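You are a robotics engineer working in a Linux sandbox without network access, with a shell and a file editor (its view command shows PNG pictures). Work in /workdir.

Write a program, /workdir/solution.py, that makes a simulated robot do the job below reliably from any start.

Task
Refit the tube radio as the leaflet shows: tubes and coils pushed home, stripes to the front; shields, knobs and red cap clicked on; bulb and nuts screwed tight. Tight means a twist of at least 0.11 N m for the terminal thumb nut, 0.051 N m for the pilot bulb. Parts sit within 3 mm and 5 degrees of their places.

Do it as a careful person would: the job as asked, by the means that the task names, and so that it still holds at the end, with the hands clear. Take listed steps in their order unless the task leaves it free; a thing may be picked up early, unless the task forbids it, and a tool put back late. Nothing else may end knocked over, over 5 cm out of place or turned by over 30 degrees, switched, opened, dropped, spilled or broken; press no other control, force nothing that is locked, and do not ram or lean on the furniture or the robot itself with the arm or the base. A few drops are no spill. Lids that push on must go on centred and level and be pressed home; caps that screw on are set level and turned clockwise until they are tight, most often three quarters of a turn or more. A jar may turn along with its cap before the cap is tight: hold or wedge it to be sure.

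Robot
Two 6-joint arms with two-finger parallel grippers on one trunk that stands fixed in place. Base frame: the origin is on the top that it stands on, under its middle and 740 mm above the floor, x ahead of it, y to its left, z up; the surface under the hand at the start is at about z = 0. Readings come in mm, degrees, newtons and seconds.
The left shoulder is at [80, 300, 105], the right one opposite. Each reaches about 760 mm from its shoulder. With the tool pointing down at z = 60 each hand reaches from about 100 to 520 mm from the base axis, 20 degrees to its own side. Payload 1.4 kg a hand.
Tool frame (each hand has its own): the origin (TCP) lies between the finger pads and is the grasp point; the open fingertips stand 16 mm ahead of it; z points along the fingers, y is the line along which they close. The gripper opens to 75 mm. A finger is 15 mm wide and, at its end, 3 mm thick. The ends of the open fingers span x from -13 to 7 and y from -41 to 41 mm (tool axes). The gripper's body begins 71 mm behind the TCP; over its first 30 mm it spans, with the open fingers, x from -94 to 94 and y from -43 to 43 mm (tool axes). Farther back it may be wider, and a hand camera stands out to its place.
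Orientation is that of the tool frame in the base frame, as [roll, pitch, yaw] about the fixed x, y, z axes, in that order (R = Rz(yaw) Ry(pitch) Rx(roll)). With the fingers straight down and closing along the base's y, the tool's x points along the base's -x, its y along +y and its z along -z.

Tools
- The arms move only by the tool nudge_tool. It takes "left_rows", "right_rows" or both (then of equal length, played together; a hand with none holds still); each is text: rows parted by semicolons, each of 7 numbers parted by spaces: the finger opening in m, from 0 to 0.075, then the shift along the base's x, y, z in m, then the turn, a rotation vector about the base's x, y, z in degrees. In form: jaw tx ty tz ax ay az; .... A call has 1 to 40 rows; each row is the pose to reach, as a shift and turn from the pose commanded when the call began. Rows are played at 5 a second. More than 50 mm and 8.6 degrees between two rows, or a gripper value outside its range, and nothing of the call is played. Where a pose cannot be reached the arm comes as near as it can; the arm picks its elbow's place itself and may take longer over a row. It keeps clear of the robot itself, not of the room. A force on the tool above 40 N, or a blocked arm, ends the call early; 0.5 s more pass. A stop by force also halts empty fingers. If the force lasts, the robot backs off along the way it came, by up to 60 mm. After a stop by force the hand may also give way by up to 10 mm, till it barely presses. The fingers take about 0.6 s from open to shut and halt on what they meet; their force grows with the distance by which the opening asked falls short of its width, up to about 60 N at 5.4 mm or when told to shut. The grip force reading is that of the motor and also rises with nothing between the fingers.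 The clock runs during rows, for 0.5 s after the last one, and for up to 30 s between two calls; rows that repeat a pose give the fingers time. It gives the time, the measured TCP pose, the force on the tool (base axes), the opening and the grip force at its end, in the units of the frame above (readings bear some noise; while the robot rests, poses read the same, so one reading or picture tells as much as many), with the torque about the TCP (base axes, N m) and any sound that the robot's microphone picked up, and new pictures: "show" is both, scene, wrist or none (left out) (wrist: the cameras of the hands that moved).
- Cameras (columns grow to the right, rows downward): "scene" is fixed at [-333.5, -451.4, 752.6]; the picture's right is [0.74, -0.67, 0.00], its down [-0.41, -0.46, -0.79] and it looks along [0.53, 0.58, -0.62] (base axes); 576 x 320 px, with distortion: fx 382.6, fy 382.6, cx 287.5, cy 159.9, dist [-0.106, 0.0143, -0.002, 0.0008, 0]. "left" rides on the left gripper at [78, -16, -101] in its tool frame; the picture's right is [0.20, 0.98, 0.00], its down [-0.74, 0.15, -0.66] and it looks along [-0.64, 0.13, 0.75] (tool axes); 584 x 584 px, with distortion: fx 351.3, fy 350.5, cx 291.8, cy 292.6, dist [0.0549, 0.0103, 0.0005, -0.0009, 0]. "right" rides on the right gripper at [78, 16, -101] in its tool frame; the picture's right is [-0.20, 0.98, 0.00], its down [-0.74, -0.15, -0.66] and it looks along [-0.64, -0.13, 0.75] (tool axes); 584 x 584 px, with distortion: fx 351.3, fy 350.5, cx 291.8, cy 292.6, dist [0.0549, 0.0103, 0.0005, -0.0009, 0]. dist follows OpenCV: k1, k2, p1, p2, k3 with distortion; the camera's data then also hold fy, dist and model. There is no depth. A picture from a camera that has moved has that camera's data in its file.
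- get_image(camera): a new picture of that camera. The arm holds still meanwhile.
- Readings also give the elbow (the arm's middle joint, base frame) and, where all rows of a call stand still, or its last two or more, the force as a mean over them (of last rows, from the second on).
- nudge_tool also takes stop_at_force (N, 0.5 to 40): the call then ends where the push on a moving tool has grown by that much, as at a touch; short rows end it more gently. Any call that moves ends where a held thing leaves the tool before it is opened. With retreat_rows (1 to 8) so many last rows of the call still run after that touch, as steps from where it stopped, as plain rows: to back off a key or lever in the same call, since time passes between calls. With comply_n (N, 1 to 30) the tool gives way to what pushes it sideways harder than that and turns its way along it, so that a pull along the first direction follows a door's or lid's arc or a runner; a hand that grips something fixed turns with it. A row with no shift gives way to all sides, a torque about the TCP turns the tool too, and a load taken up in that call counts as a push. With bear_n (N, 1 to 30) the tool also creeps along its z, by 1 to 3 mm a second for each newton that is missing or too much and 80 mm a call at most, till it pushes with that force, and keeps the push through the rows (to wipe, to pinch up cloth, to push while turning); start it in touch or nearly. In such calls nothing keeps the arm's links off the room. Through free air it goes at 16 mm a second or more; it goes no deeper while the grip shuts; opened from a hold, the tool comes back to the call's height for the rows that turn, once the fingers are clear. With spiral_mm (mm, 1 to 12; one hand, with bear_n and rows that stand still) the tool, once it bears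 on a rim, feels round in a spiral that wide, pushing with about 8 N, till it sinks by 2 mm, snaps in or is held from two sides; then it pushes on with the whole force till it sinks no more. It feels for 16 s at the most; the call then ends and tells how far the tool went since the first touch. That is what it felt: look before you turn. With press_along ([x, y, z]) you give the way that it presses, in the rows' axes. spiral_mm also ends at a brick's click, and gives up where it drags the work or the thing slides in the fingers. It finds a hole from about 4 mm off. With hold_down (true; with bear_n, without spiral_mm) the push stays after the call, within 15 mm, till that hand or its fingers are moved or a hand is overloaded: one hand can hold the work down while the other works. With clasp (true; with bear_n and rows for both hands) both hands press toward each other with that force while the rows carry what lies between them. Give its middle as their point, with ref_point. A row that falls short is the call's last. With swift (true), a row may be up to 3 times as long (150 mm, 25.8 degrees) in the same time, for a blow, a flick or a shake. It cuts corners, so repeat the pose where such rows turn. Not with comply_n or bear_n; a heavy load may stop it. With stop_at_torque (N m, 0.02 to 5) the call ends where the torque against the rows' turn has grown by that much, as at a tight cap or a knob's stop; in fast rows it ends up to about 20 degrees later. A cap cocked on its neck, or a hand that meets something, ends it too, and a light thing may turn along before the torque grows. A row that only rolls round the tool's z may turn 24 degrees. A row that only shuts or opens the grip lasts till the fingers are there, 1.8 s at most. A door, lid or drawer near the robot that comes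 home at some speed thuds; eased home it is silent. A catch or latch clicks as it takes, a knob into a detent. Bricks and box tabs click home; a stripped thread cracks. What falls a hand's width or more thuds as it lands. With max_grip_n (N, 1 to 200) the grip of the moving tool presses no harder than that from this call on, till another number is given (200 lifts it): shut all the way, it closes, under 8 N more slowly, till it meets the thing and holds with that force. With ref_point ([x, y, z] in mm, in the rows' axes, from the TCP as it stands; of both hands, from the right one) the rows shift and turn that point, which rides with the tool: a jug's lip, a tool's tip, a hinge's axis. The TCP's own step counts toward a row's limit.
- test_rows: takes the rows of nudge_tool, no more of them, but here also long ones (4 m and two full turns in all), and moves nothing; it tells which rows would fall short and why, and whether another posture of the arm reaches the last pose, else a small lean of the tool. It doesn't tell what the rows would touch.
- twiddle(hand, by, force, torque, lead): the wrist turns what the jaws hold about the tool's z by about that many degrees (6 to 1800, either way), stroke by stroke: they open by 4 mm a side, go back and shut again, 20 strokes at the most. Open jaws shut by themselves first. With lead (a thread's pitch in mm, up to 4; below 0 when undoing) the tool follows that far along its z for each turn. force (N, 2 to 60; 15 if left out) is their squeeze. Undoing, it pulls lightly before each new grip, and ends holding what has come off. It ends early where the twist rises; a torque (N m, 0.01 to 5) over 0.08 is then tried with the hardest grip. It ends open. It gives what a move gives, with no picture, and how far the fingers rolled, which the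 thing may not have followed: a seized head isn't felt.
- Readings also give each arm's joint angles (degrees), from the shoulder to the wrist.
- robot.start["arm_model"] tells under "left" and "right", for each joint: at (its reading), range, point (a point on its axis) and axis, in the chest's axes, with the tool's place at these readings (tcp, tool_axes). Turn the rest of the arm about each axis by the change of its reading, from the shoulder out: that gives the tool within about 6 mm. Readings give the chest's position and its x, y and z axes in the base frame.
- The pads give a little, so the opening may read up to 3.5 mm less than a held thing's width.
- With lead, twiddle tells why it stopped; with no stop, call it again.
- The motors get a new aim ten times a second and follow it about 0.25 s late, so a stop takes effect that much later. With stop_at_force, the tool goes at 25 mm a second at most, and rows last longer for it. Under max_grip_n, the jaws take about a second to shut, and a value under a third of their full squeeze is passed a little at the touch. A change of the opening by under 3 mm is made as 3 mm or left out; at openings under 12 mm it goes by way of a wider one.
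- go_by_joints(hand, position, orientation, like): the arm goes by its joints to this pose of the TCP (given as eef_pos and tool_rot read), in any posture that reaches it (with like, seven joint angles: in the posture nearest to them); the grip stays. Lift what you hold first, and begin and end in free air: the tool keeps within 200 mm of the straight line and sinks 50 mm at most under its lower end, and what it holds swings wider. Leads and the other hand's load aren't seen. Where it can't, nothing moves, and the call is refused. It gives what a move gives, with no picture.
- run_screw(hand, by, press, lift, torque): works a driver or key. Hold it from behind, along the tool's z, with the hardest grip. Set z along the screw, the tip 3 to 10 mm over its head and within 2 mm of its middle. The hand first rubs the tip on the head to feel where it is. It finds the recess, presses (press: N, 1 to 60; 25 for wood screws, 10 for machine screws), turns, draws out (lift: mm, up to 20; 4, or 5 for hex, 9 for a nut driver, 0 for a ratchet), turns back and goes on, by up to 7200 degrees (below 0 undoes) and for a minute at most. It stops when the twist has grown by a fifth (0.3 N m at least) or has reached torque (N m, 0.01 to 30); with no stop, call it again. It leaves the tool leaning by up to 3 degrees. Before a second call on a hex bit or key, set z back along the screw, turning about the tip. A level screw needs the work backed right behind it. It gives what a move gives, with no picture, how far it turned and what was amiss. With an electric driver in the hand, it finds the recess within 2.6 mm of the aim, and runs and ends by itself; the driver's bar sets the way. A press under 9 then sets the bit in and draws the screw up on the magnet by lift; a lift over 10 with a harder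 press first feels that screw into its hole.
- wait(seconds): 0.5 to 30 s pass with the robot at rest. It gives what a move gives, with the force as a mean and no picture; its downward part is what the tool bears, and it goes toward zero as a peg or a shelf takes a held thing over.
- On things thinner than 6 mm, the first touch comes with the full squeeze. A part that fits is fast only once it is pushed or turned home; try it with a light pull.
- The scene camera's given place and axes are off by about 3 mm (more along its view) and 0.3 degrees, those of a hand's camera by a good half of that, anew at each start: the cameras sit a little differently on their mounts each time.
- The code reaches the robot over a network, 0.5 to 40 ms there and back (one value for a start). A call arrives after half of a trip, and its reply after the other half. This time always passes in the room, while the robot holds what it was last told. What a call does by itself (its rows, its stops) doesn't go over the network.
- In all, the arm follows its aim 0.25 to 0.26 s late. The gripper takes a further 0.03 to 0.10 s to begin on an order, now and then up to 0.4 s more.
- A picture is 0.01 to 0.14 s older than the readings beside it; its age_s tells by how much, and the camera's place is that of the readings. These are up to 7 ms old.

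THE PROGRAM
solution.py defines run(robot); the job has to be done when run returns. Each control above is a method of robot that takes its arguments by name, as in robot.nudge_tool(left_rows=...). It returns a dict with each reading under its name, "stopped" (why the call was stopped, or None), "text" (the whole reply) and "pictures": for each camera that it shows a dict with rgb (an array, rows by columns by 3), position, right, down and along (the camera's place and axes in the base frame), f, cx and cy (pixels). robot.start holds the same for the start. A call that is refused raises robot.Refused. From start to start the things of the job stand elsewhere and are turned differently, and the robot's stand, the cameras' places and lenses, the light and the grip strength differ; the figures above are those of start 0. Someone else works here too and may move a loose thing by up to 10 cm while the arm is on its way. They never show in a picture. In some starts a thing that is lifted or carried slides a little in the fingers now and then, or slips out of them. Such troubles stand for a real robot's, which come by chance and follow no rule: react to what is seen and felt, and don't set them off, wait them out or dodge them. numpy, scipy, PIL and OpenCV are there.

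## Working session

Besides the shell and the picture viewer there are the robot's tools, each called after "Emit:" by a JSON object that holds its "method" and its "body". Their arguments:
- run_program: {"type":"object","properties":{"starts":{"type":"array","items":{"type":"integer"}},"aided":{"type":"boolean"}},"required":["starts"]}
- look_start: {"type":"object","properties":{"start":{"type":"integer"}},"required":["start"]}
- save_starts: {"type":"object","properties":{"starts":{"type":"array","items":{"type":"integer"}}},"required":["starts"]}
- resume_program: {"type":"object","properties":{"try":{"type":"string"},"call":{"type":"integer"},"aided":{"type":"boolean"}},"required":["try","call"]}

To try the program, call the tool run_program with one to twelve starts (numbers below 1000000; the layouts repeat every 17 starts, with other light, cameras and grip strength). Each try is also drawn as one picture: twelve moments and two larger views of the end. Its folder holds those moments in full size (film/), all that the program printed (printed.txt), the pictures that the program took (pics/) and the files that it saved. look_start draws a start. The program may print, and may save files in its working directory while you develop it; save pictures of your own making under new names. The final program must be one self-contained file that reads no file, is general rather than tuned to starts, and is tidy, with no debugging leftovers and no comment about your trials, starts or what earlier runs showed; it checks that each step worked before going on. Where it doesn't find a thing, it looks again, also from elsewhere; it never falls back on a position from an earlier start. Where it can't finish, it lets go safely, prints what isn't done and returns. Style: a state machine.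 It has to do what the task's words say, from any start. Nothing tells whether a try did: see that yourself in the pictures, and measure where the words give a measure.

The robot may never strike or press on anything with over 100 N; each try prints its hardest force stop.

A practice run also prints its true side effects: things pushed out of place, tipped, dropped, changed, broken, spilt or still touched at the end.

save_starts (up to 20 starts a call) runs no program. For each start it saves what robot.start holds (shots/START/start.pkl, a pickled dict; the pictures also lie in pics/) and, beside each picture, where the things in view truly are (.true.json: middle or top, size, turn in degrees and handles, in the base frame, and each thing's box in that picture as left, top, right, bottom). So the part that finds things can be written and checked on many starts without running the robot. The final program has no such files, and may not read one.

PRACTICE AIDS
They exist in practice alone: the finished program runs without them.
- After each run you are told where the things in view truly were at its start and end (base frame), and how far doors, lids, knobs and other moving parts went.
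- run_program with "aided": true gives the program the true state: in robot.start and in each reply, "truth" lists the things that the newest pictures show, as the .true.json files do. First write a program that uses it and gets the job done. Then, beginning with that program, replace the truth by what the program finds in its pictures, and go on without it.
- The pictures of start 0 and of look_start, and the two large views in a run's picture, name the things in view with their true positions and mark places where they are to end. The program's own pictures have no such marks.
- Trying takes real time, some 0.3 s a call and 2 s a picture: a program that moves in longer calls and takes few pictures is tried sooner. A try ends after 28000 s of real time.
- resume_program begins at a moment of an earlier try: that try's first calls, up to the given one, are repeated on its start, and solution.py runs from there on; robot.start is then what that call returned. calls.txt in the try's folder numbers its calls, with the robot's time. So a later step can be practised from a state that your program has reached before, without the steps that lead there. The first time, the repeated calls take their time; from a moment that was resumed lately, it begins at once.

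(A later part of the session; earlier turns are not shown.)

```bash
cd /workdir/src; cat 40_vision* 42_plate*
```

```text
# ---------------------------------------------------------------------------------- pictures

def camera_pose(data):
    axes = np.array([data['right'], data['down'], data['along']], float).T
    return pose(data['position'], Rotation.from_matrix(axes).as_matrix())


def white_balance(pictures):
    """Gains that give the table its usual green in one camera's pictures."""
    pixels = np.concatenate([rgb[::4, ::4].reshape(-1, 3) for rgb in pictures]).astype(float)
    red, green, blue = pixels.T
    table = (green ** 2 > 1.3 * red * blue) & (green > np.maximum(red, blue)) & (green > 50)
    return TABLE_GREEN / np.median(pixels[table], 0) if table.sum() > 200 else np.ones(3)


class View:
    """A picture of a hand camera, with the colour classes of all that the hand leaves free."""

    def __init__(self, data, model, joints, width, gains):
        self.model, self.joints, self.width = model, joints, width
        self.focus, self.centre = np.array([data['f'], data['fy']]), np.array([data['cx'], data['cy']])
        self.distortion, self.rgb = data['dist'], data['rgb']
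        self.place()
        self.classify(gains)

    def place(self):
        self.camera = self.model.tool(self.joints) @ self.model.mount()
        self.eye = self.camera[:3, 3]

    def classify(self, gains):
        smooth = cv2.GaussianBlur(self.rgb.astype(np.float32), (0, 0), 0.7) * np.float32(gains)
        hsv = cv2.cvtColor(smooth, cv2.COLOR_RGB2HSV)
        hsv[..., 0] = (hsv[..., 0] + 60) % 360 - 60
        self.classes = np.full(hsv.shape[:2], bits('any'), np.uint16)
        for name, ranges in COLOURS.items():
            self.classes[cv2.inRange(hsv, *np.array(ranges, float).T.copy()) > 0] |= bits(name)
        hulls = [list(itertools.product((-95, 10), (-70, 70), (-90, -58)))]
        for side in (-1, 1):
            hulls.append([(x, side * (self.width / 2 + y), depth) for depth in (16, -22, -38, -52, -68)
                          for x in finger_section(depth)[:2] for y in (0, finger_section(depth)[2])])
        for hull in hulls:
            seen = placed(inverse(self.model.mount()), hull)
            corners = cv2.convexHull(np.int32(seen[:, :2] / seen[:, 2:] * self.focus + self.centre))
            cv2.fillConvexPoly(self.classes, corners, 0)
            cv2.polylines(self.classes, [corners], True, 0, 5)

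    def project(self, points):
        seen = (points - self.eye) @ self.camera[:3, :3]
        flat = np.clip(seen[..., :2] / np.maximum(seen[..., 2:], 1e-3), -2, 2)
        square = np.sum(flat ** 2, -1, keepdims=True)
        k1, k2, p1, p2 = self.distortion[:4]
        scale = 1 + square * (k1 + k2 * square) + 2 * flat @ [[p2], [p1]]
        return (flat * scale + square * (p2, p1)) * self.focus + self.centre

    def classes_at(self, pixels):
        """Zero where a pixel is outside the picture or shows the hand."""
        column, row = np.moveaxis(np.rint(pixels).astype(int), -1, 0)
        rows, columns = self.classes.shape
        inside = (row >= 0) & (row < rows) & (column >= 0) & (column < columns)
        return self.classes[row * inside, column * inside] * inside

    def sees(self, points, blocks):
        seen = self.classes_at(self.project(points)) > 0
        seen[seen] = in_sight(points[seen], self.eye, blocks)
        return seen

    def edges(self, frame, contour, reach):
        """Seek the edge across each contour point, up to reach pixels away.

        Gives how each point moves with a twist of the frame and with the contour's growth, how
        far off its edge is, and how sure that edge is.
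        """
        points, tangents, outward, inner, outer = contour
        points = placed(frame, points)
        pixels = self.project(points)
        slope = np.stack([self.project(points + step) - pixels for step in np.eye(3) / 100], -1) * 100
        normal = unit(turned(slope @ frame[:3, :3], tangents))[:, ::-1] * (1, -1)
        normal *= np.sign(np.sum(normal * turned(slope @ frame[:3, :3], outward), -1))[:, None]
        offsets = np.arange(-reach - 2.5, reach + 2.6, 0.5)
        across = np.float32(pixels[:, None] + offsets[:, None] * normal[:, None])
        colours = cv2.remap(self.rgb, across, None, cv2.INTER_CUBIC).astype(float)
        classes = self.classes_at(across)
        step = length(colours[:, 7:-3] + colours[:, 6:-4] - colours[:, 4:-6] - colours[:, 3:-7])
        before, after = classes[:, :-10], classes[:, 10:]
        fits = (before & inner[:, None] > 0) * 0.7 + 0.3
        fits *= ((after & outer[:, None] > 0) & (after & inner[:, None] == 0)) * 0.5 + 0.5
        peaks = (step >= np.roll(step, 1, 1)) & (step >= np.roll(step, -1, 1))
        peaks[:, [0, -1]] = False
        sure = peaks * fits * step / (step + 30) * (before > 0) * (after > 0)
        best = np.argmax(sure * (1 - 0.3 * np.abs(offsets[5:-5]) / reach), 1)
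        low, top, high = (step[np.arange(len(best)), (best + i) % step.shape[1]] for i in (-1, 0, 1))
        miss = offsets[best + 5] + 0.25 * (high - low) / np.maximum(2 * top - high - low, 1e-3)
        shift, lever = np.einsum('ni,nij->nj', normal, slope), points - frame[:3, 3]
        change = np.c_[shift, np.radians(np.cross(lever, shift)), np.sum(lever * shift, 1)]
        seen = (classes[:, len(offsets) // 2 - 5] > 0) & (classes[:, len(offsets) // 2 + 5] > 0)
        return change[seen], miss[seen], sure[np.arange(len(best)), best][seen]


def in_sight(points, eyes, blocks):
    """Whether no block stands between points and eyes."""
    shares = np.linspace(0.14, 0.9, 24 if blocks else 1)[:, None] ** 2
    rays = points[..., None, :] + (eyes - points)[..., None, :] * shares
    return clearance(np.insert(rays, 3, 0, -1), blocks, 0.1) > 0


@dataclass
class Match:
    frame: np.ndarray
    covariance: np.ndarray
    found: float  # contour points that have their edge
    share: float  # ... as a share of those in view


def match_edges(views, contour_of, frame, spread, reaches, noise=1.0, start=np.zeros(6)):
    """Move a frame till its contour lies on the edges of the pictures.

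    The columns of spread are the twists by which the frame may be off, one deviation each.
    The contour's size may be a little off too, and blur may swell it.
    """
    spread = np.c_[spread, np.zeros((6, 2))]
    state = np.linalg.lstsq(spread, start, rcond=None)[0]
    for reach in reaches:
        now = twisted(frame, spread @ state)
        contours = [(view, contour_of(now, view)) for view in views]
        edges = [view.edges(now, contour, reach) for view, contour in contours if len(contour[0])]
        if not edges:
            return Match(frame, spread @ spread.T, 0, 0)
        change, miss, sure = (np.concatenate(column) for column in zip(*edges))
        change = np.c_[change[:, :6] @ spread[:, :-2], 0.012 * change[:, 6], np.full(len(miss), 0.5)]
        step, state[-2:] = np.zeros_like(state), 0
        for scale in np.geomspace(reach, max(0.9, reach / 4), 5):
            weight = sure / (1 + ((miss - change @ step) / scale) ** 2) ** 2 / noise ** 2
            normal = change.T * weight @ change + np.eye(len(state))
            step = np.linalg.solve(normal, change.T @ (weight * miss) - state)
        state = state + step
    found = np.sum(np.minimum(1, 2.5 * sure) * (np.abs(miss - change @ step) < 1.2))
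    return Match(twisted(frame, spread @ state), spread @ np.linalg.solve(normal, spread.T),
                 found, found / max(len(miss), 1))


def agreement(view, points, colours):
    """For each point: 1 if it shows one of its colours, -1 if another, 0 if it is not seen."""
    classes = view.classes_at(view.project(points))
    return (classes & colours > 0) * 2.0 - (classes > 0)


def search(score, frame, spread, rounds=4, count=600):
    """The best of many random frames round the given one, closing in round by round."""
    random = np.random.default_rng(0)
    best = np.zeros(spread.shape[1])
    for scale in 1.3 * 0.55 ** np.arange(rounds):
        states = best + scale * random.normal(size=(count, len(best))) * (np.arange(count) > 0)[:, None]
        twists = states @ spread.T
        frames = pose(frame[:3, 3] + twists[:, :3], from_rotvec(twists[:, 3:]) @ frame[:3, :3])
        scores = score(frames) - 0.002 * np.sum(states ** 2, 1)
        best = states[np.argmax(scores)]
    return twisted(frame, spread @ best)
# ------------------------------------------------------------------ the print on the chassis

DISCS = (('red', -4, 140), ('dark', -4, 70), ('yellow', -4, 0), ('dark', -4, -70),
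         ('blue', -4, -140), ('brown', 64, 130), ('brown', 64, 55), ('white', 64, -25))


@lru_cache(None)
def plate_contour():
    contours = []
    for colour, x, y in DISCS:
        if colour != 'dark':
            contours.append(circle(21.3, 0, colour, 'grey', 60, (x, y)))
        arrow = np.array([(x - 22.2, y, 0), (x - 28.2, y + 3.5, 0), (x - 28.2, y - 3.5, 0)])
        contours += [stroke(a, b, a + b - 2 * arrow.mean(0), 'white', 'grey', 3)
                     for a, b in zip(arrow, np.roll(arrow, 1, 0))]
    return joined(contours)


def plate_score(views, frames):
    """How well the coloured discs are where these frames of the chassis would have them."""
    spots = np.concatenate([ring(13, 0, np.arange(0, 360, 90)) + (x, y, 0) for _, x, y in DISCS])
    colours = np.repeat([bits(colour) for colour, _, _ in DISCS], 4)
    points = spots @ np.swapaxes(frames[:, :3, :3], 1, 2) + frames[:, None, :3, 3]
    return sum(np.maximum(agreement(view, points, colours), -0.3).mean(1) for view in views)


def find_chassis(views):
    x, y, yaw = np.mgrid[180:520:12, -500:500:12, -24:25:8].reshape(3, -1)
    frames = pose(np.c_[x, y, np.full(len(x), PLATE_HEIGHT)], rot(2, yaw))
    scores = np.max([plate_score([view], frames) for view in views], 0) - np.abs(yaw) / 100
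    return frames[np.argmax(scores)] if scores.max() > 0.25 else None


def match_plate(view, chassis, blocks):
    """Where the camera must be, to judge by the plate's print."""
    spread = np.linalg.cholesky(view.model.doubt(view.joints))
    plate = inverse(view.camera) @ chassis
    contour = plate_contour()
    points, tangents, outward, *colours = only(
        contour, in_sight(placed(chassis, contour[0]), view.eye, blocks))
    contour = (placed(plate, points), tangents @ plate[:3, :3].T, outward @ plate[:3, :3].T, *colours)
    start, reaches = np.zeros(6), (5, 3, 2)
    if length(length(spread) * [1, 1, 1, 4, 4, 4]) > 2.5:
        rough = search(lambda frames: plate_score([view], frames @ plate), view.camera, spread, 5, 1500)
        start, reaches = twist_between(view.camera, rough), (20, 12, 8) + reaches
    match = match_edges([view], lambda *_: contour, view.camera, spread * 3, reaches, start=start)
    match.frame = view.camera @ inverse(match.frame) @ view.camera
    return match


def learn_from_plate(view, chassis, blocks):
    """Improve an arm's calibration by one picture of the plate, if enough of it shows."""
    match = match_plate(view, chassis, blocks)
    if match.found > 60 and match.share > 0.6:
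        view.model.learn(view.joints, match.frame, match.covariance)
        view.place()


def table_walls(views, margin):
    """Blocks that begin a margin beyond the back and the sides of the green table."""
    x, y = np.arange(0, 1200, 10), np.arange(-1400, 1400, 10)
    spots = np.stack(np.broadcast_arrays(x[:, None], y, 0), -1)
    green = sum(np.maximum(agreement(view, spots, bits('table')), -0.5) for view in views) > 0
    green = ndimage.label(ndimage.binary_opening(green, np.ones((3, 3))))[0]
    sizes = np.bincount(green.ravel())
    green = (green > 0) & (sizes[green] > 250)
    back, (right, left) = x[green.sum(1) > 8][-1], y[green.sum(0) > 8][[0, -1]]
    return [Block(pose(), (back + margin, -2000, -500), (2000, 2000, 1500)),
            Block(pose(), (120, max(left + margin, 420), -500), (2000, 2000, 1500)),
            Block(pose(), (120, -2000, -500), (2000, min(right - margin, -420), 1500))]
```

```bash
cd /workdir/src; cat 44_finding* 60_arm*
```

```text
# ------------------------------------------------------------------ finding things in pictures

def on_table(shift, turn, height=0.0, tilt=0.0):
    """The spread of a thing that rests on something level."""
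    spread = np.diag([shift, shift, height, tilt, tilt, turn])
    return spread[:, spread.any(0)]


def spotted(frames, points):
    """The same points in each of many frames."""
    return points @ np.swapaxes(frames[:, :3, :3], 1, 2) + frames[:, None, :3, 3]


def find_leaflet(views, chassis):
    """The block taken by the sheet that leans back behind the chassis."""
    def sheet(y, up):
        return np.stack(np.broadcast_arrays(0.45 * up, y, 0.89 * up), -1).reshape(-1, 3)

    along, up, ends = np.linspace(-195, 195, 9), np.arange(15, 150, 40), np.array([[-1], [1]])
    paper = np.r_[sheet(along, 10), sheet(ends * 200, up)]
    table = np.r_[sheet(along, 0) - (10, 0, 0), sheet(ends * 222, up)]
    colours = np.repeat([bits(LIGHT), bits('table')], [len(paper), len(table)])
    behind = placed(chassis, sheet(1.5 * along, 0) + (200, 0, -PLATE_HEIGHT))
    blocks = chassis_blocks(chassis)
    views = sorted(views, key=lambda view: -view.sees(behind, blocks).sum() / length(view.eye - behind[4]))[:10]

    def score(frames):
        points = spotted(frames, np.r_[paper, table])
        return np.tanh(sum(agreement(view, points, colours) for view in views) / 3).mean(1)

    def contour(frame, view):
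        edges = joined([stroke(*sheet(ends * 210, 0), -UP, LIGHT, 'table', 60)]
                       + [stroke(*sheet(y, np.array([0, 280])), (0, y, 0), LIGHT, 'any', 30) for y in (-210, 210)])
        return only(edges, in_sight(placed(frame, edges[0]), view.eye, blocks))

    frame = search(score, chassis @ pose((200, 0, -PLATE_HEIGHT)), on_table(1, 1) * (30, 80, 6), 6, 1500)
    if score(frame[None])[0] < 0.35:
        return None
    frame = match_edges(views, contour, frame, on_table(8, 2), (10, 6, 4), 4).frame
    return Block(frame @ pose(axes=rot(1, 26)), (-2, -213, 0), (150, 213, 300))


def colour_share(views, points, colours, far=700):
    """The share of the pictures in which each point has one of its colours; NaN if none shows it."""
    votes, seen = np.zeros((2, *points.shape[:-1]))
    for view in views:
        weight = np.maximum(1 - length(points - view.eye) / far, 0) ** 2
        classes = view.classes_at(view.project(points))
        votes += weight * (classes & colours > 0)
        seen += weight * (classes > 0)
    return votes / np.where(seen > 0.03, seen, np.nan)


def table_grid(walls, step, place=(0, 0), radius=np.inf):
    back, left, right = (wall.frame[i, 3] + sign * (wall.half[i] + 45)
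                         for wall, i, sign in zip(walls, (0, 1, 1), (-1, -1, 1)))
    low, high = np.clip(np.add.outer((-radius, radius), place[:2]), (-20, right), (back, left))
    return np.dstack(np.mgrid[low[0]:high[0] + 2 * step:step, low[1]:high[1] + 2 * step:step, :1])


def boxes_round(mask, grid, least, height):
    """A block over each patch of a mask that covers at least so many square mm."""
    labels, count = ndimage.label(mask)
    step, blocks = grid[1, 0, 0] - grid[0, 0, 0], []
    for patch in (grid[labels == label + 1] for label in range(count)):
        if len(patch) * step ** 2 >= least:
            middle, size, turn = cv2.minAreaRect(np.float32(patch[:, :2]))
            half = (np.array(size) + step) / 2
            blocks.append(Block(pose((*middle, 0), rot(2, turn)), (*-half, 0), (*half, height)))
    return blocks


def find_holders(views, walls):
    grid = table_grid(walls, 4)
    wood = colour_share(views, grid + HOLDER_HEIGHT * UP, bits('wood')) > 0.4
    wood = ndimage.binary_closing(ndimage.binary_opening(wood), iterations=4)
    wood &= colour_share(views, grid + HOLDER_HEIGHT * UP, bits('table')) < 0.25
    return boxes_round(ndimage.binary_opening(ndimage.binary_fill_holes(wood), np.ones((2, 2))),
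                       grid, 4000, HOLDER_HEIGHT)


def find_clutter(views, walls, blocks):
    """Blocks over all else that is tall and covers a good piece of the table."""
    grid = table_grid(walls, 8)
    low, high = (colour_share(views, grid + height * UP, bits('table'), 1000) < 0.3 for height in (0, 60))
    low[low] = gaps_at(grid[low], blocks) > 20
    tall = low & high
    tall[tall] = np.any([view.sees(grid[tall], blocks) for view in views], 0)
    tall = ndimage.binary_dilation(ndimage.binary_opening(tall, np.ones((5, 5))), iterations=6, mask=low)
    return boxes_round(ndimage.binary_dilation(tall, iterations=2), grid, 1500, 185)


def best_views(views, point, size, blocks, count=4):
    """Near pictures that show a point and its surroundings, from differing directions."""
    around = point + np.r_[ring(size, 0, np.arange(0, 360, 90)), [(0, 0, 0), (0, 0, size)]]
    views = [view for view in views if length(view.eye - point) < 560 and view.classes_at(view.project(point))]
    worth = np.array([view.sees(around, blocks).mean() ** 3 * 300 / length(view.eye - point) for view in views])
    rays, chosen = unit(np.reshape([view.eye for view in views], (-1, 3)) - point), []
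    while len(chosen) < count and worth.max(initial=0) > 0.15:
        best = np.argmax(worth)
        chosen.append(views[best])
        worth *= np.minimum(angle_between(rays, rays[best]) / 35, 1)
    return chosen


def likeness(kind, frames, views):
    """From 0 to 1: how well the colours in and round each frame suit a part of this kind."""
    points, normals, colours, weights = kind.skin
    points, normals = spotted(frames, points), normals @ np.swapaxes(frames[:, :3, :3], 1, 2)
    sums = np.zeros((4, len(frames)))
    for view in views:
        facing = np.sum(normals * unit(view.eye - points), -1)
        inside, outside = (view.classes_at(view.project(points + reach * normals))
                           for reach in (0, 2.5 + kind.radius / 6))
        face = weights * np.maximum(facing - 0.15, 0) * (inside > 0)
        rim = weights * np.maximum(0.4 - np.abs(facing), 0) * (outside > 0)
        apart = 0.5 * (outside & colours == 0) + 0.5 * (outside & bits('table wood') > 0)
        sums += [terms.sum(1) for terms in (face * (inside & colours > 0), face, rim * apart, rim)]
    sums[1::2] += weights.sum() * np.array([[0.01], [0.002]])
    return sums[0] / sums[1] * (0.2 + 0.8 * sums[2] / sums[3])


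def match_part(kind, frame, views, spread, reaches, blocks=(), start=np.zeros(6)):
    """Fit a part by its edges; the turns of the spread and the first twist are about its middle."""
    def contour(centred, view):
        points, *rest = kind.contour(placed(inverse(centred), view.eye) + kind.middle)
        points = points - kind.middle
        return only((points, *rest), in_sight(placed(centred, points), view.eye, blocks))
    match = match_edges(views, contour, frame @ pose(kind.middle), spread, reaches, start=start)
    match.frame = match.frame @ pose(-kind.middle)
    return match


def find_stripe(kind, frame, views, blocks):
    """The frame turned so that its stripe is where the pictures show or hide it, and whether
    it shows."""
    colours, top = kind.stripe
    radius, angles = kind.corners[1, 0], np.arange(180, 540)
    points = placed(frame, ring(radius, np.linspace(3, top - 2, 7)[:, None], angles))
    normals = ring(1, 0, angles) @ frame[:3, :3].T
    width = int(np.degrees(4 / radius))
    contrast, seen = np.zeros((2, 360))
    for view in views:
        facing = np.median(np.sum(normals * unit(view.eye - points), -1) * view.sees(points, blocks), 0)
        green = cv2.remap(view.rgb[..., 1], np.float32(view.project(points)), None, cv2.INTER_LINEAR)
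        shade = ndimage.uniform_filter1d(np.log(green + 8.0), width // 2 | 1, mode='wrap')
        shade *= 1 if colours == LIGHT else -1
        flanks = np.maximum(np.roll(shade, width, 1), np.roll(shade, -width, 1))
        contrast = np.maximum(contrast, np.median(shade - flanks, 0) * (facing > 0.35))
        seen += facing > 0.5
    if contrast.max() < 0.3:
        hidden = np.argmin(ndimage.gaussian_filter1d(seen, 40, mode='wrap'))
        return frame @ pose(axes=rot(2, hidden * (seen[0] > 0))), False
    frame = frame @ pose(axes=rot(2, np.argmax(contrast)))
    sides = joined([stroke((-radius, y, 1), (-radius, y, top - 1), (0, y, 0), colours, 'any', 10) for y in (-2, 2)])
    return match_edges(views[-1:], lambda *_: sides, frame, np.r_[0, 0, 0, 2 * frame[:3, 2]][:, None], (3, 2)).frame, True


def sureness(kind, frame, views, blocks):
    """From 0 to 1: how well a part in this frame suits the pictures' colours and edges."""
    edges = [match_part(kind, frame, [view], on_table(1.5, 1, 1), (4, 2), blocks).share for view in views]
    return np.sqrt(likeness(kind, frame[None], views)[0]) * np.mean(edges)


def closer_fit(kind, frame, views, blocks, shift):
    """The best frame near the given one for a part at rest."""
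    back, lying = pose(-kind.middle), abs(frame[2, 2]) < 0.7
    frame = search(lambda frames: likeness(kind, frames @ back, views), frame @ pose(kind.middle),
                   on_table(shift, 10 * lying), 3, 40) @ back
    return match_part(kind, frame, views, on_table(3, 5 * lying), (6, 3), blocks).frame


def find_mast(views, frame, blocks):
    views = best_views(views, placed(frame, (40, 0, 30)), 30, blocks)
    return closer_fit(MAST_FOOT, frame, views, blocks, 8) if views else frame


def usualness(kind, frames):
    """Parts are seldom upside down, and tubes seldom lie."""
    return np.where(frames[..., 2, 2] < (0.7 if kind.glass else -0.7), 0.7, 1)


def guesses(kinds, views, grid, decks, blocks):
    """Rough frames of parts wherever something covers the table or a deck that stands on it."""
    spots, ground = grid.copy(), np.full(grid.shape[:2], bits('table'))
    for deck, colours in decks:
        over = deck.distance(grid + UP) < 0
        spots[over, 2] = deck.frame[2, 3] + deck.half[2]
        ground[over] |= bits(colours)
    covered = colour_share(views, spots + 7 * UP, ground) < 0.55
    covered[covered] = gaps_at(spots[covered] + 7 * UP, blocks) > 4
    depth = ndimage.distance_transform_edt(covered) * (grid[1, 0, 0] - grid[0, 0, 0])
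    cells = np.argwhere(depth > 5)
    for tile in np.unique(cells // 12, axis=0):
        inside = cells[(cells // 12 == tile).all(1)]
        places, depths = spots[tuple(inside.T)], depth[tuple(inside.T)]
        seeing = best_views(views, places[np.argmax(depths)] + 15 * UP, 14, blocks)
        for kind in kinds if seeing else ():
            tried = places[(inside % (1 + (kind.radius > 10)) == 0).all(1) & (depths > kind.radius / 3)]
            upright, lying, inverted = kind.rests
            sunk = tried - kind.pins * UP * (tried[:, 2:] == HOLDER_HEIGHT)
            for frames in (pose(sunk) @ upright, pose(tried)[:, None] @ [inverted, *SPINS[::3] @ lying]):
                frames = frames.reshape(-1, 4, 4)
                middles = spotted(frames, kind.middle[None])[:, 0]
                frames = frames[colour_share(seeing, middles, np.bitwise_or.reduce(kind.colours)) > 0.2]
                if len(frames):
                    scores = likeness(kind, frames, seeing) * usualness(kind, frames)
                    yield scores.max(), kind, frames[np.argmax(scores)]


def sightings(kinds, views, grid, decks, blocks):
    """Likely parts of these kinds; several may claim the same place."""
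    rough = sorted(guesses(kinds, views, grid, decks, blocks), key=lambda guess: -guess[0])
    for kind in kinds:
        for frame in [frame for score, other, frame in rough if other is kind and score > 0.15][:12]:
            seeing = best_views(views, placed(frame, kind.middle), kind.radius, blocks)
            for turn in (0, 180)[:bool(seeing) * (1 + (abs(frame[2, 2]) < 0.7))]:
                start = twisted(frame @ pose(kind.middle), np.r_[np.zeros(5), turn]) @ pose(-kind.middle)
                found = closer_fit(kind, start, seeing, blocks, kind.radius / 4)
                yield Part(kind, found, sureness(kind, found, seeing, blocks) * usualness(kind, found))
# -------------------------------------------------------------------------------------- arms

class Trouble(Exception):
    """A step did not work out."""


class NoWay(Trouble):
    """An arm has no free way to its goal, and has not moved."""


def eased(count):
    """Shares of a move, row by row, for a move of so many rows at full speed."""
    speeds = np.r_[0.35, 0.7, np.ones(max(0, int(np.ceil(count - 2.3)))), 0.75, 0.4, 0.1, 0]
    speeds = speeds if count > 1 else np.array([0.6, 0.4])
    return np.cumsum(speeds) / speeds.sum()


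def line(start, end, speed):
    """The rows of a straight move at about so many mm a second."""
    twist = twist_between(start, end)
    count = int(max(length(twist[:3]) * 5 / speed, length(twist[3:]) / 4)) + 2
    return [twisted(start, twist * np.sin(angle) ** 2) for angle in np.linspace(0, np.pi / 2, count + 1)[1:]]


class Arm:
    """Moves one hand in true coordinates and keeps track of the pose that was commanded."""
    BACKLASH = 0.11
    RAISED = np.array([-20.0, -4, -8, 0])  # shoulder, elbow, wrist and lean, clear of the table
    DETOURS = np.pad([(-7, 0), (0, -10), (-15, 0), (-5, -20), (-28, 3), (-12, -32)], ((0, 0), (1, 3)))

    def __init__(self, robot, hand):
        self.robot, self.hand = robot, hand
        self.side = np.sign(SHOULDER[hand][1])
        self.swing, self.heard = 0.0, ''
        self.note(robot.start)
        self.aim, self.aim_weight, self.jaw = self.read_pose, 10, min(self.width, 75.0)
        camera = camera_pose(robot.start['pictures'][hand])
        self.model = Calibration(hand, inverse(self.read_pose) @ camera)
        self.trim, self.gains = np.zeros(3), np.ones(3)
        self.load, self.parked = np.zeros((0, 4)), self.raised(self.joints)

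    def note(self, reply):
        def reading(name):
            return np.array(reply[f'{self.hand}_{name}'])
        self.reply = reply
        self.heard += reply.get('heard') or ''
        axes = Rotation.from_euler('xyz', reading('tool_rot'), degrees=True).as_matrix()
        self.read_pose = pose(reading('eef_pos'), axes)
        self.force, self.torque = reading('ft_force'), reading('ft_torque')
        self.width = float(reading('width'))
        self.joints = backward(self.hand, self.read_pose)
        self.joints[0] += np.clip(self.swing - self.joints[0], -self.BACKLASH, self.BACKLASH)
        self.swing = self.joints[0]

    @property
    def tool(self):
        return self.model.tool(self.joints)

    # What the arm would touch.

    def spheres(self, joints, jaw, load):
        tool, links = self.model.links(joints)
        hand = moved_spheres(tool, np.r_[hand_spheres(self.hand, round(jaw)), load])
        limbs = [moved_spheres(links[i], spheres) for i, spheres in LINK_SPHERES.items()]
        return hand, np.concatenate(limbs, -2), links[1]

    def room(self, joints, blocks, jaw, load=np.zeros((0, 4))):
        """Clearance from the blocks and the arm's own upper link, and height over the table."""
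        hand, limbs, upper = self.spheres(joints, jaw, load)
        local = (hand[..., :3] - upper[..., None, :3, 3]) @ upper[..., :3, :3]
        local[..., 2] -= np.clip(local[..., 2], 0, LINKS[1, 2])
        own = (length(local) - hand[..., 3]).min(-1) - 48
        spheres = np.concatenate([hand, limbs], -2)
        return np.minimum(clearance(spheres, blocks), own), (spheres[..., 2] - spheres[..., 3]).min(-1)

    def blocks(self):
        """The room that the arm takes when it is parked."""
        limbs = self.spheres(self.parked, self.width, self.load)[1]
        return [Block(self.model.tool(self.parked), (-100, -62, -215), (102, 62, 16)),
                *(column(pose(sphere[:3]), sphere[3], -sphere[3], sphere[3]) for sphere in limbs)]

    def raised(self, joints):
        return np.r_[joints[0], self.RAISED, joints[5]]

    def route(self, goal, blocks):
        """A short way through the air to the goal, as joint waypoints."""
        if joint_room(goal) < -1:
            raise NoWay('the pose is out of reach')
        ends = np.array([self.joints, goal])
        jaw = self.width if len(self.load) else max(self.jaw, self.width)
        gaps, heights = self.room(ends, blocks, jaw, self.load)
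        tips = forward(self.hand, ends)[:, :3, 3]

        def free(joints):
            away = length(forward(self.hand, joints)[:, None, :3, 3] - tips)
            gap, height = self.room(joints, blocks, jaw, self.load)
            return ((gap >= np.min(gaps - 2 + 0.1 * away, 1, initial=16))
                    & (height >= np.min(heights - 2 + 0.2 * away, 1, initial=52)))

        @lru_cache(None)
        def passable(a, b):
            count = 3 + int(np.max(np.abs(nodes[a] - nodes[b]) / [2, 2, 2, 3, 3, 6]))
            return free(np.linspace(nodes[a], nodes[b], count)).all()

        scatter = np.random.default_rng(0).normal((0, -12, -5, 0, 0, 0), (10, 14, 16, 20, 12, 15), (120, 6))
        nodes = np.r_[ends, [self.raised(end) for end in ends],
                      (np.r_[self.DETOURS, scatter][:, None] + ends).reshape(-1, 6)]
        nodes[2:] = np.clip(nodes[2:], JOINT_LOW + 2, JOINT_HIGH - 2)
        nodes = nodes[free(nodes)][:60]
        costs = np.max(np.abs(nodes[:, None] - nodes) * [1, 1.5, 1.5, 1, 1, 0.6], -1)
        costs += length(nodes[:, None] - nodes) / 4 + 10
        refusals = 0
        while refusals < 6:
            before = dijkstra(costs, indices=0, return_predecessors=True)[1]
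            if before[1] < 0:
                break
            way = [1]
            while way[0]:
                way.insert(0, before[way[0]])
            blocked = next((leg for leg in zip(way, way[1:]) if not passable(*leg)), None)
            if blocked is None:
                leg = self.refused_leg(nodes[way])
                if leg is None:
                    return nodes[way[1:]]
                blocked, refusals = (way[leg], way[leg + 1]), refusals + 1
            costs[blocked] = np.inf
        raise NoWay('there is no free way for the arm')

    def refused_leg(self, waypoints):
        """The first leg of a way on which the robot says that it would fall short."""
        count = 40 // (len(waypoints) - 1)
        path = np.concatenate([np.linspace(a, b, count + 1)[1:] for a, b in zip(waypoints, waypoints[1:])])
        text = self.robot.test_rows(**self.rows(forward(self.hand, path)))['text']
        row = re.search(r'fall short: row (\d+)', text)
        return row and (int(row[1]) - 1) // count

    # Moves.

    def rows(self, aims):
        rows = twist_between(self.aim, np.array(aims)) / [1000, 1000, 1000, 1, 1, 1]
        for before, turn in zip(rows[:, 3:], rows[1:, 3:]):
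            turn -= 360 * unit(turn) * (length(turn - before) > 180)
        text = ';'.join(' '.join(f'{v:.5f}' for v in (self.jaw / 1000, *row)) for row in rows)
        return {self.hand + '_rows': text}

    def send(self, aims, **options):
        """Play commanded poses; gives the reason if the robot stopped or fell short."""
        for first in range(0, len(aims), 40):
            batch = aims[first:first + 40]
            self.note(self.robot.nudge_tool(**self.rows(batch), **options))
            short = any('out of reach' in name for name in self.reply)
            reason = self.reply['stopped'] or short and 'the pose is out of reach'
            self.aim = batch[-1]
            if reason:
                self.aim, self.aim_weight = self.read_pose, 0
                return reason
        return ''

    def play(self, aims, **options):
        reason = self.send(aims, **options)
        if reason:
            raise Trouble(reason)

    def hang_free(self):
        """A stop leaves the commanded pose in doubt; readings in free air tell it again."""
        self.aim_weight += 1
        self.aim = twisted(self.aim, twist_between(self.aim, self.read_pose) / self.aim_weight)

    def travel(self, goal, blocks):
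        """Go through free air to these joint angles."""
        limits = (40, 8.4) if len(self.load) else (50, 13)
        aims, here = [], backward(self.hand, self.aim)
        for end in self.route(goal, blocks):
            path = np.linspace(here, end, 40)
            poses = forward(self.hand, path)
            steps = length(twist_between(poses[:-1], poses[1:]).reshape(-1, 2, 3))
            rows = np.r_[0, np.cumsum(np.max(steps / limits, -1) + 1e-9)]
            shares = np.interp(eased(rows[-1]), rows / rows[-1], np.linspace(0, 1, 40))
            aims += list(forward(self.hand, here + np.outer(shares, end - here)))
            here = end
        self.trim = np.zeros(3)
        self.play(aims, swift=not len(self.load))
        self.hang_free()

    def aim_for(self, tool, force=(0, 0, 0), point=None):
        """The command under which the soft arm stands at this pose and exerts this force."""
        joints = self.model.joints(shifted(tool, self.trim))
        if not np.isfinite(joints).all():
            raise Trouble('the pose is out of reach')
        point = tool[:3, 3] if point is None else point
        return forward(self.hand, joints + joint_torques(self.hand, joints, force, point) / STIFFNESS)

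    def glide(self, tool, speed=60, force=(0, 0, 0), point=None):
        self.play(line(self.aim, self.aim_for(tool, force, point), speed))

    def settle(self, tool, point=(0, 0, 0), within=0.7, tries=6):
        """Come down on a pose the same way till the lag of a point on the hand is trimmed out."""
        run_up = ring(3, 13, self.joints[0] + 90)
        for attempt in range(tries):
            above = self.aim_for(shifted(tool, run_up))
            self.play(line(self.aim, above, 90) + [above] + line(above, self.aim_for(tool), 30))
            miss = placed(tool, point) - placed(self.tool, point)
            if length(miss * [1, 1, 0.3]) < within:
                break
            self.trim = np.clip(self.trim + miss / (1 + attempt / 3), (-10, -10, -5), (10, 10, 16))
        return miss

    def set_jaw(self, opening, **options):
        self.jaw = float(np.clip(opening, 0, 75))
        self.send([self.aim] * 2, **options)

    # Looking.

    def look(self):
        self.send([self.aim], show='wrist')
        return View(self.reply['pictures'][self.hand], self.model, self.joints, self.width, self.gains)

    def outlooks(self, target, distances, ray=(0, -0.28, 1)):
        """Joint angles that put the target on a ray of the camera, and the camera's places."""
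        pitch, lean, roll = np.mgrid[-66:11:11, -48:49:12, -108:109:18].reshape(3, -1)
        swing = rot(2, heading(target - SHOULDER[self.hand]))
        axes = swing @ rot(1, pitch) @ rot(0, lean) @ rot(2, roll) @ FINGERS_DOWN
        seen = placed(self.model.mount(), np.outer(distances, unit(np.array(ray, float))))
        tools = np.concatenate([pose(target - axes @ point, axes) for point in seen])
        joints = self.model.joints(tools)
        good = joint_room(joints) > 1
        return joints[good], (tools[good] @ self.model.mount())[:, :3, 3]
```

```bash
cd /workdir/src; cat 65_bench* 70_planning*
```

```text
# --------------------------------------------------------------------------------- the bench

class Bench:
    """What is known about the things on the table, and the moves that serve to find it out."""

    def __init__(self, robot):
        self.arms = [Arm(robot, hand) for hand in SHOULDER]
        self.chassis, self.stand = None, pose()
        self.fixtures, self.holders, self.clutter, self.walls, self.unexplored = [], [], [], [], []
        self.parts, self.views = [], []

    def other(self, arm):
        return self.arms[arm is self.arms[0]]

    def blocks(self, arm=None, *without):
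        """All that stands about; for an arm that moves, also the other arm and the unknown."""
        blocks = stand_blocks(self.stand) + self.fixtures + self.holders + self.clutter + self.walls
        if arm:
            blocks += self.other(arm).blocks() + self.unexplored
        return blocks + [part.block() for part in self.parts if part not in without]

    def loose(self, kind=None):
        return [part for part in self.parts if not part.step and kind in (None, part.kind)]

    def missing(self):
        return Counter(kind for kind, _ in STEPS) - Counter(part.kind for part in self.parts)

    # Moving and looking.

    def park(self, arm):
        if np.abs(arm.joints - arm.parked).max() > 5:
            arm.travel(arm.parked, self.blocks(arm))

    def go(self, arm, joints, *without):
        """Move one arm through the air, with the other out of its way."""
        self.park(self.other(arm))
        arm.travel(np.asarray(joints, float), self.blocks(arm, *without))

    def look_at(self, target, direction=UP, distances=(170, 210, 260, 330), part=None):
        """One more picture of a place, from near this direction and unlike the last one."""
        options = []
        for arm in self.arms:
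            joints, eyes = arm.outlooks(target, distances)
            gap, height = arm.room(joints, self.blocks(arm), arm.width)
            joints, eyes = only((joints, eyes), (gap > 18) & (height > 45))
            rays = unit(eyes - target)
            solid = [block for block in self.blocks(arm, part) if block not in self.unexplored]
            costs = (angle_between(rays, unit(direction)) + length(eyes - target) / 5
                     + np.abs(joints - arm.joints).max(1) / 8)
            for point in target + ring(12, 0, np.arange(0, 360, 90)):
                costs += 25 * ~in_sight(point, eyes, solid)
            for view in self.views[-1:] if part else ():
                costs += 2 * np.maximum(35 - angle_between(rays, unit(view.eye - target)), 0)
            options += [(costs[i], arm, joints[i]) for i in np.argsort(costs)[:20:8]]
        for _, arm, joints in sorted(options, key=lambda option: option[0]):
            try:
                self.go(arm, joints)
            except Trouble as trouble:
                print(f'Looking from elsewhere, as {trouble}.')
                continue
            self.views.append(arm.look())
            return self.views[-1]
        return None

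    # The survey.

    def find_radio(self):
        for arm in self.arms:
            arm.travel(arm.joints - (0, 14, 4, 0, 0, 0), self.blocks(arm))
            self.park(arm)
        for posture in ((-22, 9, -7), (-30, 6, -7), (-26, 14, -20)):
            for arm in self.arms:
                for swing in (25, -17, -60):
                    self.go(arm, (arm.side * swing, *posture, 0, 0))
                    self.views.append(arm.look())
                arm.gains = white_balance([view.rgb for view in self.views[-3:]])
                for view in self.views[-3:]:
                    view.classify(arm.gains)
            self.chassis = find_chassis(self.views)
            if self.chassis is not None:
                leaflet = self.chassis @ pose((178, 0, -PLATE_HEIGHT), rot(1, 20))
                self.fixtures = [*chassis_blocks(self.chassis), Block(leaflet, (0, -340, 0), (100, 340, 300))]
                self.unexplored = unknown_blocks(self.chassis)
                self.measure_table(-130)
                return
        raise Trouble('the radio is not to be seen')

    def measure_table(self, margin):
        """Keep the arms over the table, and park them as far outward as it allows."""
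        for view in self.views:
            view.place()
        self.walls = table_walls(self.views, margin)
        for arm in self.arms:
            postures = np.array([arm.raised([arm.side * swing, 0, 0, 0, 0, 0]) for swing in range(0, 61, 5)])
            arm.parked = postures[max(0, np.sum(arm.room(postures, self.walls, 75)[0] > 18) - 1)]

    def calibrate(self, arm, wanted=12):
        """Look at the plate from the postures that tell most about the arm."""
        outlooks = [arm.outlooks(placed(self.chassis, (10, y, 0)), (200, 270)) for y in (-70, 0, 70)]
        joints, eyes = joined(outlooks)
        joints = np.random.default_rng(0).permutation(joints[eyes[:, 2] > 190])[:2000]
        joints = joints[arm.room(joints, self.blocks(arm), arm.width)[0] > 18][:300]
        for _ in range(2 * wanted):
            if len(arm.model.sightings) >= wanted or not len(joints):
                break
            gain = np.linalg.slogdet(arm.model.doubt(joints))[1]
            if not arm.model.sightings:
                gain = -(arm.model.tool(joints) @ arm.model.mount())[:, 2, 2] * 5
            best = joints[np.argmax(gain - np.abs(joints - arm.joints).max(1) / 150)]
            joints = joints[length(joints - best) > 25]
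            with suppress(NoWay):
                self.go(arm, best)
                self.views.append(arm.look())
                learn_from_plate(self.views[-1], self.chassis, self.fixtures[1:])
        if len(arm.model.sightings) < 4:
            raise Trouble(f'the {arm.hand} camera cannot make out the plate')

    def explore(self):
        """Look over all the table within reach, and find what stands and lies on it."""
        self.unexplored = unknown_blocks(self.chassis)
        self.parts = [part for part in self.parts if part.step]
        for arm in self.arms[::-1]:
            for radius, swings in ((470, (-45, -17, 12, 40, 68)), (230, (90, 45, 0, -45, -85))):
                for target in SHOULDER[arm.hand] * (1, 1, 0) + ring(radius, 55, np.multiply(swings, arm.side)):
                    if gaps_at(target, self.walls) > -100:
                        self.look_at(target, UP, (240, 290))
        self.measure_table(25)
        self.fixtures[-1] = find_leaflet(self.views, self.chassis) or self.fixtures[-1]
        shift = np.mean([arm.model.values[:3] for arm in self.arms], 0) * (0.6, 1, 0)
        self.stand = find_mast(self.views, pose(shift), self.fixtures)
        self.holders, self.clutter = find_holders(self.views, self.walls), []
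        for holder in self.holders:
            for side in (-1, 1):
                self.look_at(holder.frame[:3, 3] + 25 * UP, np.array([-1, 0.6 * side, 1]))
        filled = [Block(holder.frame, -holder.half, holder.half + 100 * UP) for holder in self.holders]
        self.clutter = find_clutter(self.views, self.walls, self.blocks() + filled)
        self.take_stock()
        self.unexplored = []

    # The parts.

    def take_stock(self, place=(0, 0), radius=np.inf):
        """Bring the list of parts in line with what the pictures show round a place."""
        blocks, known = self.blocks(None, *self.loose()), []
        for part in self.loose():
            views = best_views(self.views, part.middle, part.kind.radius, self.blocks(None, part))
            near = length(part.middle[:2] - place[:2]) < radius
            if not (near and views) or likeness(part.kind, part.frame[None], views)[0] > 0.1:
                known.append(part)
        self.parts = [part for part in self.parts if part.step]
        decks = [(holder, 'wood') for holder in self.holders]
        known += sightings(self.missing(), self.views, table_grid(self.walls, 4, place, radius), decks, blocks)
        for surplus, least in ((False, 0.27), (True, 0.38)):
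            for part in sorted(known, key=lambda part: -part.sureness):
                if part.sureness > least and (surplus or self.missing()[part.kind]):
                    if not any(part.overlaps(other) for other in self.parts):
                        self.parts.append(part)

    def seek(self, kinds, places, looks):
        """Look wherever the table has not been seen bare, near these places first."""
        grid, tried = table_grid(self.walls, 6), []
        reach = np.min([length((grid - shoulder)[..., :2]) for shoulder in SHOULDER.values()], 0)
        away = np.min([length((grid - place)[..., :2]) for place in places], 0)
        while len(tried) < looks and any(self.missing()[kind] for kind in kinds):
            bare = colour_share(self.views, grid + 5 * UP, bits('table')) > 0.4
            depth = ndimage.distance_transform_edt(np.pad(
                ~bare & (reach < 680) & (gaps_at(grid + 9 * UP, self.blocks() + tried) > 3), 1))[1:-1, 1:-1] * 6
            if depth.max() < 10:
                break
            spot = grid[depth > 10][np.argmax((3 * np.minimum(depth, 60) - away)[depth > 10])]
            tried.append(column(pose(spot), 45, 0, 20))
            if self.look_at(spot + 10 * UP, UP, (240, 290, 360)):
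                self.take_stock(spot, 170)
        return not any(self.missing()[kind] for kind in kinds)

    def inspect(self, part):
        """What close pictures show in place of a loose part; None if it is not of its kind."""
        kind, self.views = part.kind, []
        side = -part.frame[:3, 2 if part.lying else 0]
        target = part.middle if part.lying or not kind.stripe else placed(part.frame, 18 * UP)
        for direction in (side + 0.7 * UP, side + 3 * UP):
            self.look_at(target, direction, part=part)
        self.parts.remove(part)
        before = list(self.parts)
        self.take_stock(part.middle, 20 + kind.radius)
        found = [new for new in self.loose(kind) if new not in before]
        return min(found, key=lambda new: length(new.middle - part.middle), default=None)

    def seek_stripe(self, part):
        """Look round a part till its stripe shows, as far as the arms can."""
        for looks_left in (2, 1, 0):
            part.frame, part.stripe_seen = find_stripe(part.kind, part.frame, self.views, self.blocks(None, part))
            if part.stripe_seen or not looks_left:
                return
            self.look_at(placed(part.frame, 10 * UP), 0.6 * UP - part.frame[:3, 0], part=part)

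    def as_seen(self, view, frame):
        """Where a frame on the chassis is to the arm that took this picture."""
        plate = match_plate(view, self.chassis, self.blocks())
        return view.camera @ inverse(plate.frame) @ frame if plate.share > 0.5 else frame

    def gauge(self, part, home, view):
        """How far a part stands out of its place; None if the picture does not show it there."""
        home = self.as_seen(view, home)
        blocks = [block for block in self.blocks() if length((block.frame - home)[:2, 3]) > 8]
        matches = [match_part(part.kind, shifted(home, height * UP), [view], on_table(0.4, 0, 2, 0.5), (5, 3, 2), blocks)
                   for height in np.arange(0, part.kind.entry - part.kind.seat, 3)]
        best = max(matches, key=lambda match: match.share)
        shows = best.share > 0.3 and likeness(part.kind, best.frame[None], [view])[0] > 0.12
        return best.frame[2, 3] - home[2, 3] if shows else None
# ---------------------------------------------------------------------------------- planning
# A hold is the pose of the tool in a part's frame. Costs are tables over arm, spin about the
# part's axis and hold; they are infinite where the hand cannot be.

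PITCHES = np.r_[-150:-90:20, -90:-60:15, -60:61:6, 75:91:15, 110:171:20]
REGRIP = 7.0  # the cost of setting a part down and taking it anew


@lru_cache(None)
def holds(kind):
    axes = rot(1, -PITCHES) @ FINGERS_DOWN
    return SPINS[:, None] @ np.concatenate([pose(height * UP - depth * axes[..., 2], axes)
                                            for height, depth in kind.grips])


def hovering(tool, top):
    """The tool lifted till its fingers are clear of a part's top."""
    return shifted(tool, np.maximum(top - tool[..., 2, 3] + 30, 32)[..., None] * UP)


def shortfall(value, wanted, scale):
    return (np.maximum(wanted - value, 0) / scale) ** 2


def access_costs(arm, tools, top, opening, blocks, slack=0.0):
    """The cost of coming straight down to each tool pose; slack eases what counts as too tight."""
    spheres = hand_spheres(arm.hand, round(opening))
    height = (tools[..., 2, :3] @ spheres[:, :3].T - spheres[:, 3]).min(-1) + tools[..., 2, 3]
    slant = np.abs(tools[..., 2, 1])
    costs = np.where((height + slack > 0.5) & (slant < 0.45 + slack), shortfall(height, 3, 2) + 25 * slant ** 2, np.inf)
    for stage in (hovering(tools, top), tools):
        open_ = np.isfinite(costs)
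        joints = arm.model.joints(stage[open_])
        margin, room = joint_room(joints), np.full(len(joints), -np.inf)
        reached = margin > max(2 - slack, 0)
        room[reached] = arm.room(joints[reached], blocks, opening)[0]
        costs[open_] += np.where(room + slack > 1.5, shortfall(margin, 12, 7) + shortfall(room, 11, 4), np.inf)
    return costs


def fastening_costs(arm, kind, home, hold):
    """Screws need the tool in line; a push needs a stiff posture, and a stripe must show."""
    if kind.twist:
        return np.where(angle_between(hold[..., :3, 2], -UP) < 5, 0, np.inf)
    lever = length((hold @ (-44, 0, -200, 1))[..., :2])
    costs = (lever / 70) ** 2 + (np.nan_to_num(flex(arm.hand, home @ hold, home[:3, 3])) / 0.2) ** 2
    blind = np.abs(heading(-hold @ (78, 0, -101, 1)))
    return costs + bool(kind.stripe) * shortfall(-blind, -25, 14)


class Planner:
    """Finds the next move of a part: to its socket, or to a place where a new grip helps."""

    def __init__(self, bench, part, home, shunned):
        """shunned: tool poses at which something went wrong."""
        self.bench, self.part, self.kind, self.home = bench, part, part.kind, home
        self.holds, self.shunned = holds(self.kind), shunned
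        self.blocks = {arm: bench.blocks(arm, part) for arm in bench.arms}

    def costs(self, frame, rise=0.0):
        top = self.kind.extent(frame)[1] + rise
        tools = frame @ self.holds
        extra = np.repeat(np.arange(len(self.kind.grips)), len(PITCHES)) / 4
        for tool in self.shunned:
            alike = np.sum(tools[..., :3, :3] * tool[:3, :3], (-1, -2)) > 2.8
            extra = extra + 5 * alike * (length(tools[..., :3, 3] - tool[:3, 3]) < 50)
        return np.array([access_costs(arm, tools, top, self.kind.opening, blocks) + extra
                         for arm, blocks in self.blocks.items()], np.float32)

    def turns(self, costs):
        """The costs for each turn of a striped part about its axis; others need only the best."""
        if self.kind.stripe:
            return np.array([np.roll(costs, -turn, 1) for turn in range(len(SPINS))])
        return costs.min(1, keepdims=True)[None]

    def stations(self):
        """Free places on the table, each with the ways in which the part may rest there."""
        spots = np.mgrid[60:520:20, -640:641:20, 25:26].reshape(3, -1).T.astype(float)
        room = gaps_at(spots, self.bench.blocks(None, self.part), 100.0)
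        reach = [length((spots - shoulder)[:, :2]) for shoulder in SHOULDER.values()]
        awkward = [np.abs(distance - 330) / 8 for distance in (*reach, np.max(reach, 0))]
        upright, lying, _ = self.kind.rests
        rests = [upright] if self.kind is not BULB else []
        if self.part.frame[2, 2] < 0.7:
            rests += list(SPINS[::4] @ lying)
        for unease in awkward * 3:
            best = np.argmax(room - unease - 1000 * (room < self.kind.height / 2 + 15))
            if room[best] >= self.kind.height / 2 + 15:
                yield from (pose(spots[best] * [1, 1, 0]) @ rest for rest in rests)
                room[length(spots - spots[best]) < 110] = 0

    def next_move(self):
        """The cost, the arm, its hold, the part's next frame and whether that is the socket."""
        kind = self.kind
        taking = self.costs(self.part.frame)
        fastening = np.array([fastening_costs(arm, kind, self.home, self.holds) for arm in self.bench.arms])
        if self.part.step:
            arm, spin, hold = np.unravel_index(np.argmin(taking + fastening), taking.shape)
            return ((taking + fastening).min(), self.bench.arms[arm], self.holds[spin, hold],
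                    self.part.frame, True)
        frames, tables = [self.home], [self.costs(self.home, kind.rise)]
        if not kind.pins:
            fastening = np.minimum(fastening, REGRIP + np.min(self.costs(self.home) + fastening))
        ahead = self.turns(tables[0] + fastening)[0]
        target, turn = np.zeros((2, *ahead.shape), int)
        if np.min(taking + ahead) > np.min(taking) + np.min(ahead) + REGRIP * (1 + (kind is BULB)):
            frames += self.stations()
            tables += [self.costs(frame) for frame in frames[1:]]
        for index in list(range(1, len(frames))) * 3:
            there = self.turns(tables[index])
            through = there + REGRIP + (there + ahead).min((1, 2, 3), keepdims=True)
            better = through.min(0) < ahead
            target[better], turn[better] = index, through.argmin(0)[better]
            ahead = np.minimum(ahead, through.min(0))
        total = taking + ahead
        arm, spin, hold = np.unravel_index(np.argmin(total), total.shape)
        index, turn = (table[arm, spin % table.shape[1], hold] for table in (target, turn))
        if not kind.stripe:
            turn = np.argmin(tables[index][arm, :, hold]) - spin
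        return (total.min(), self.bench.arms[arm], self.holds[spin, hold],
                frames[index] @ SPINS[turn], index == 0)
```

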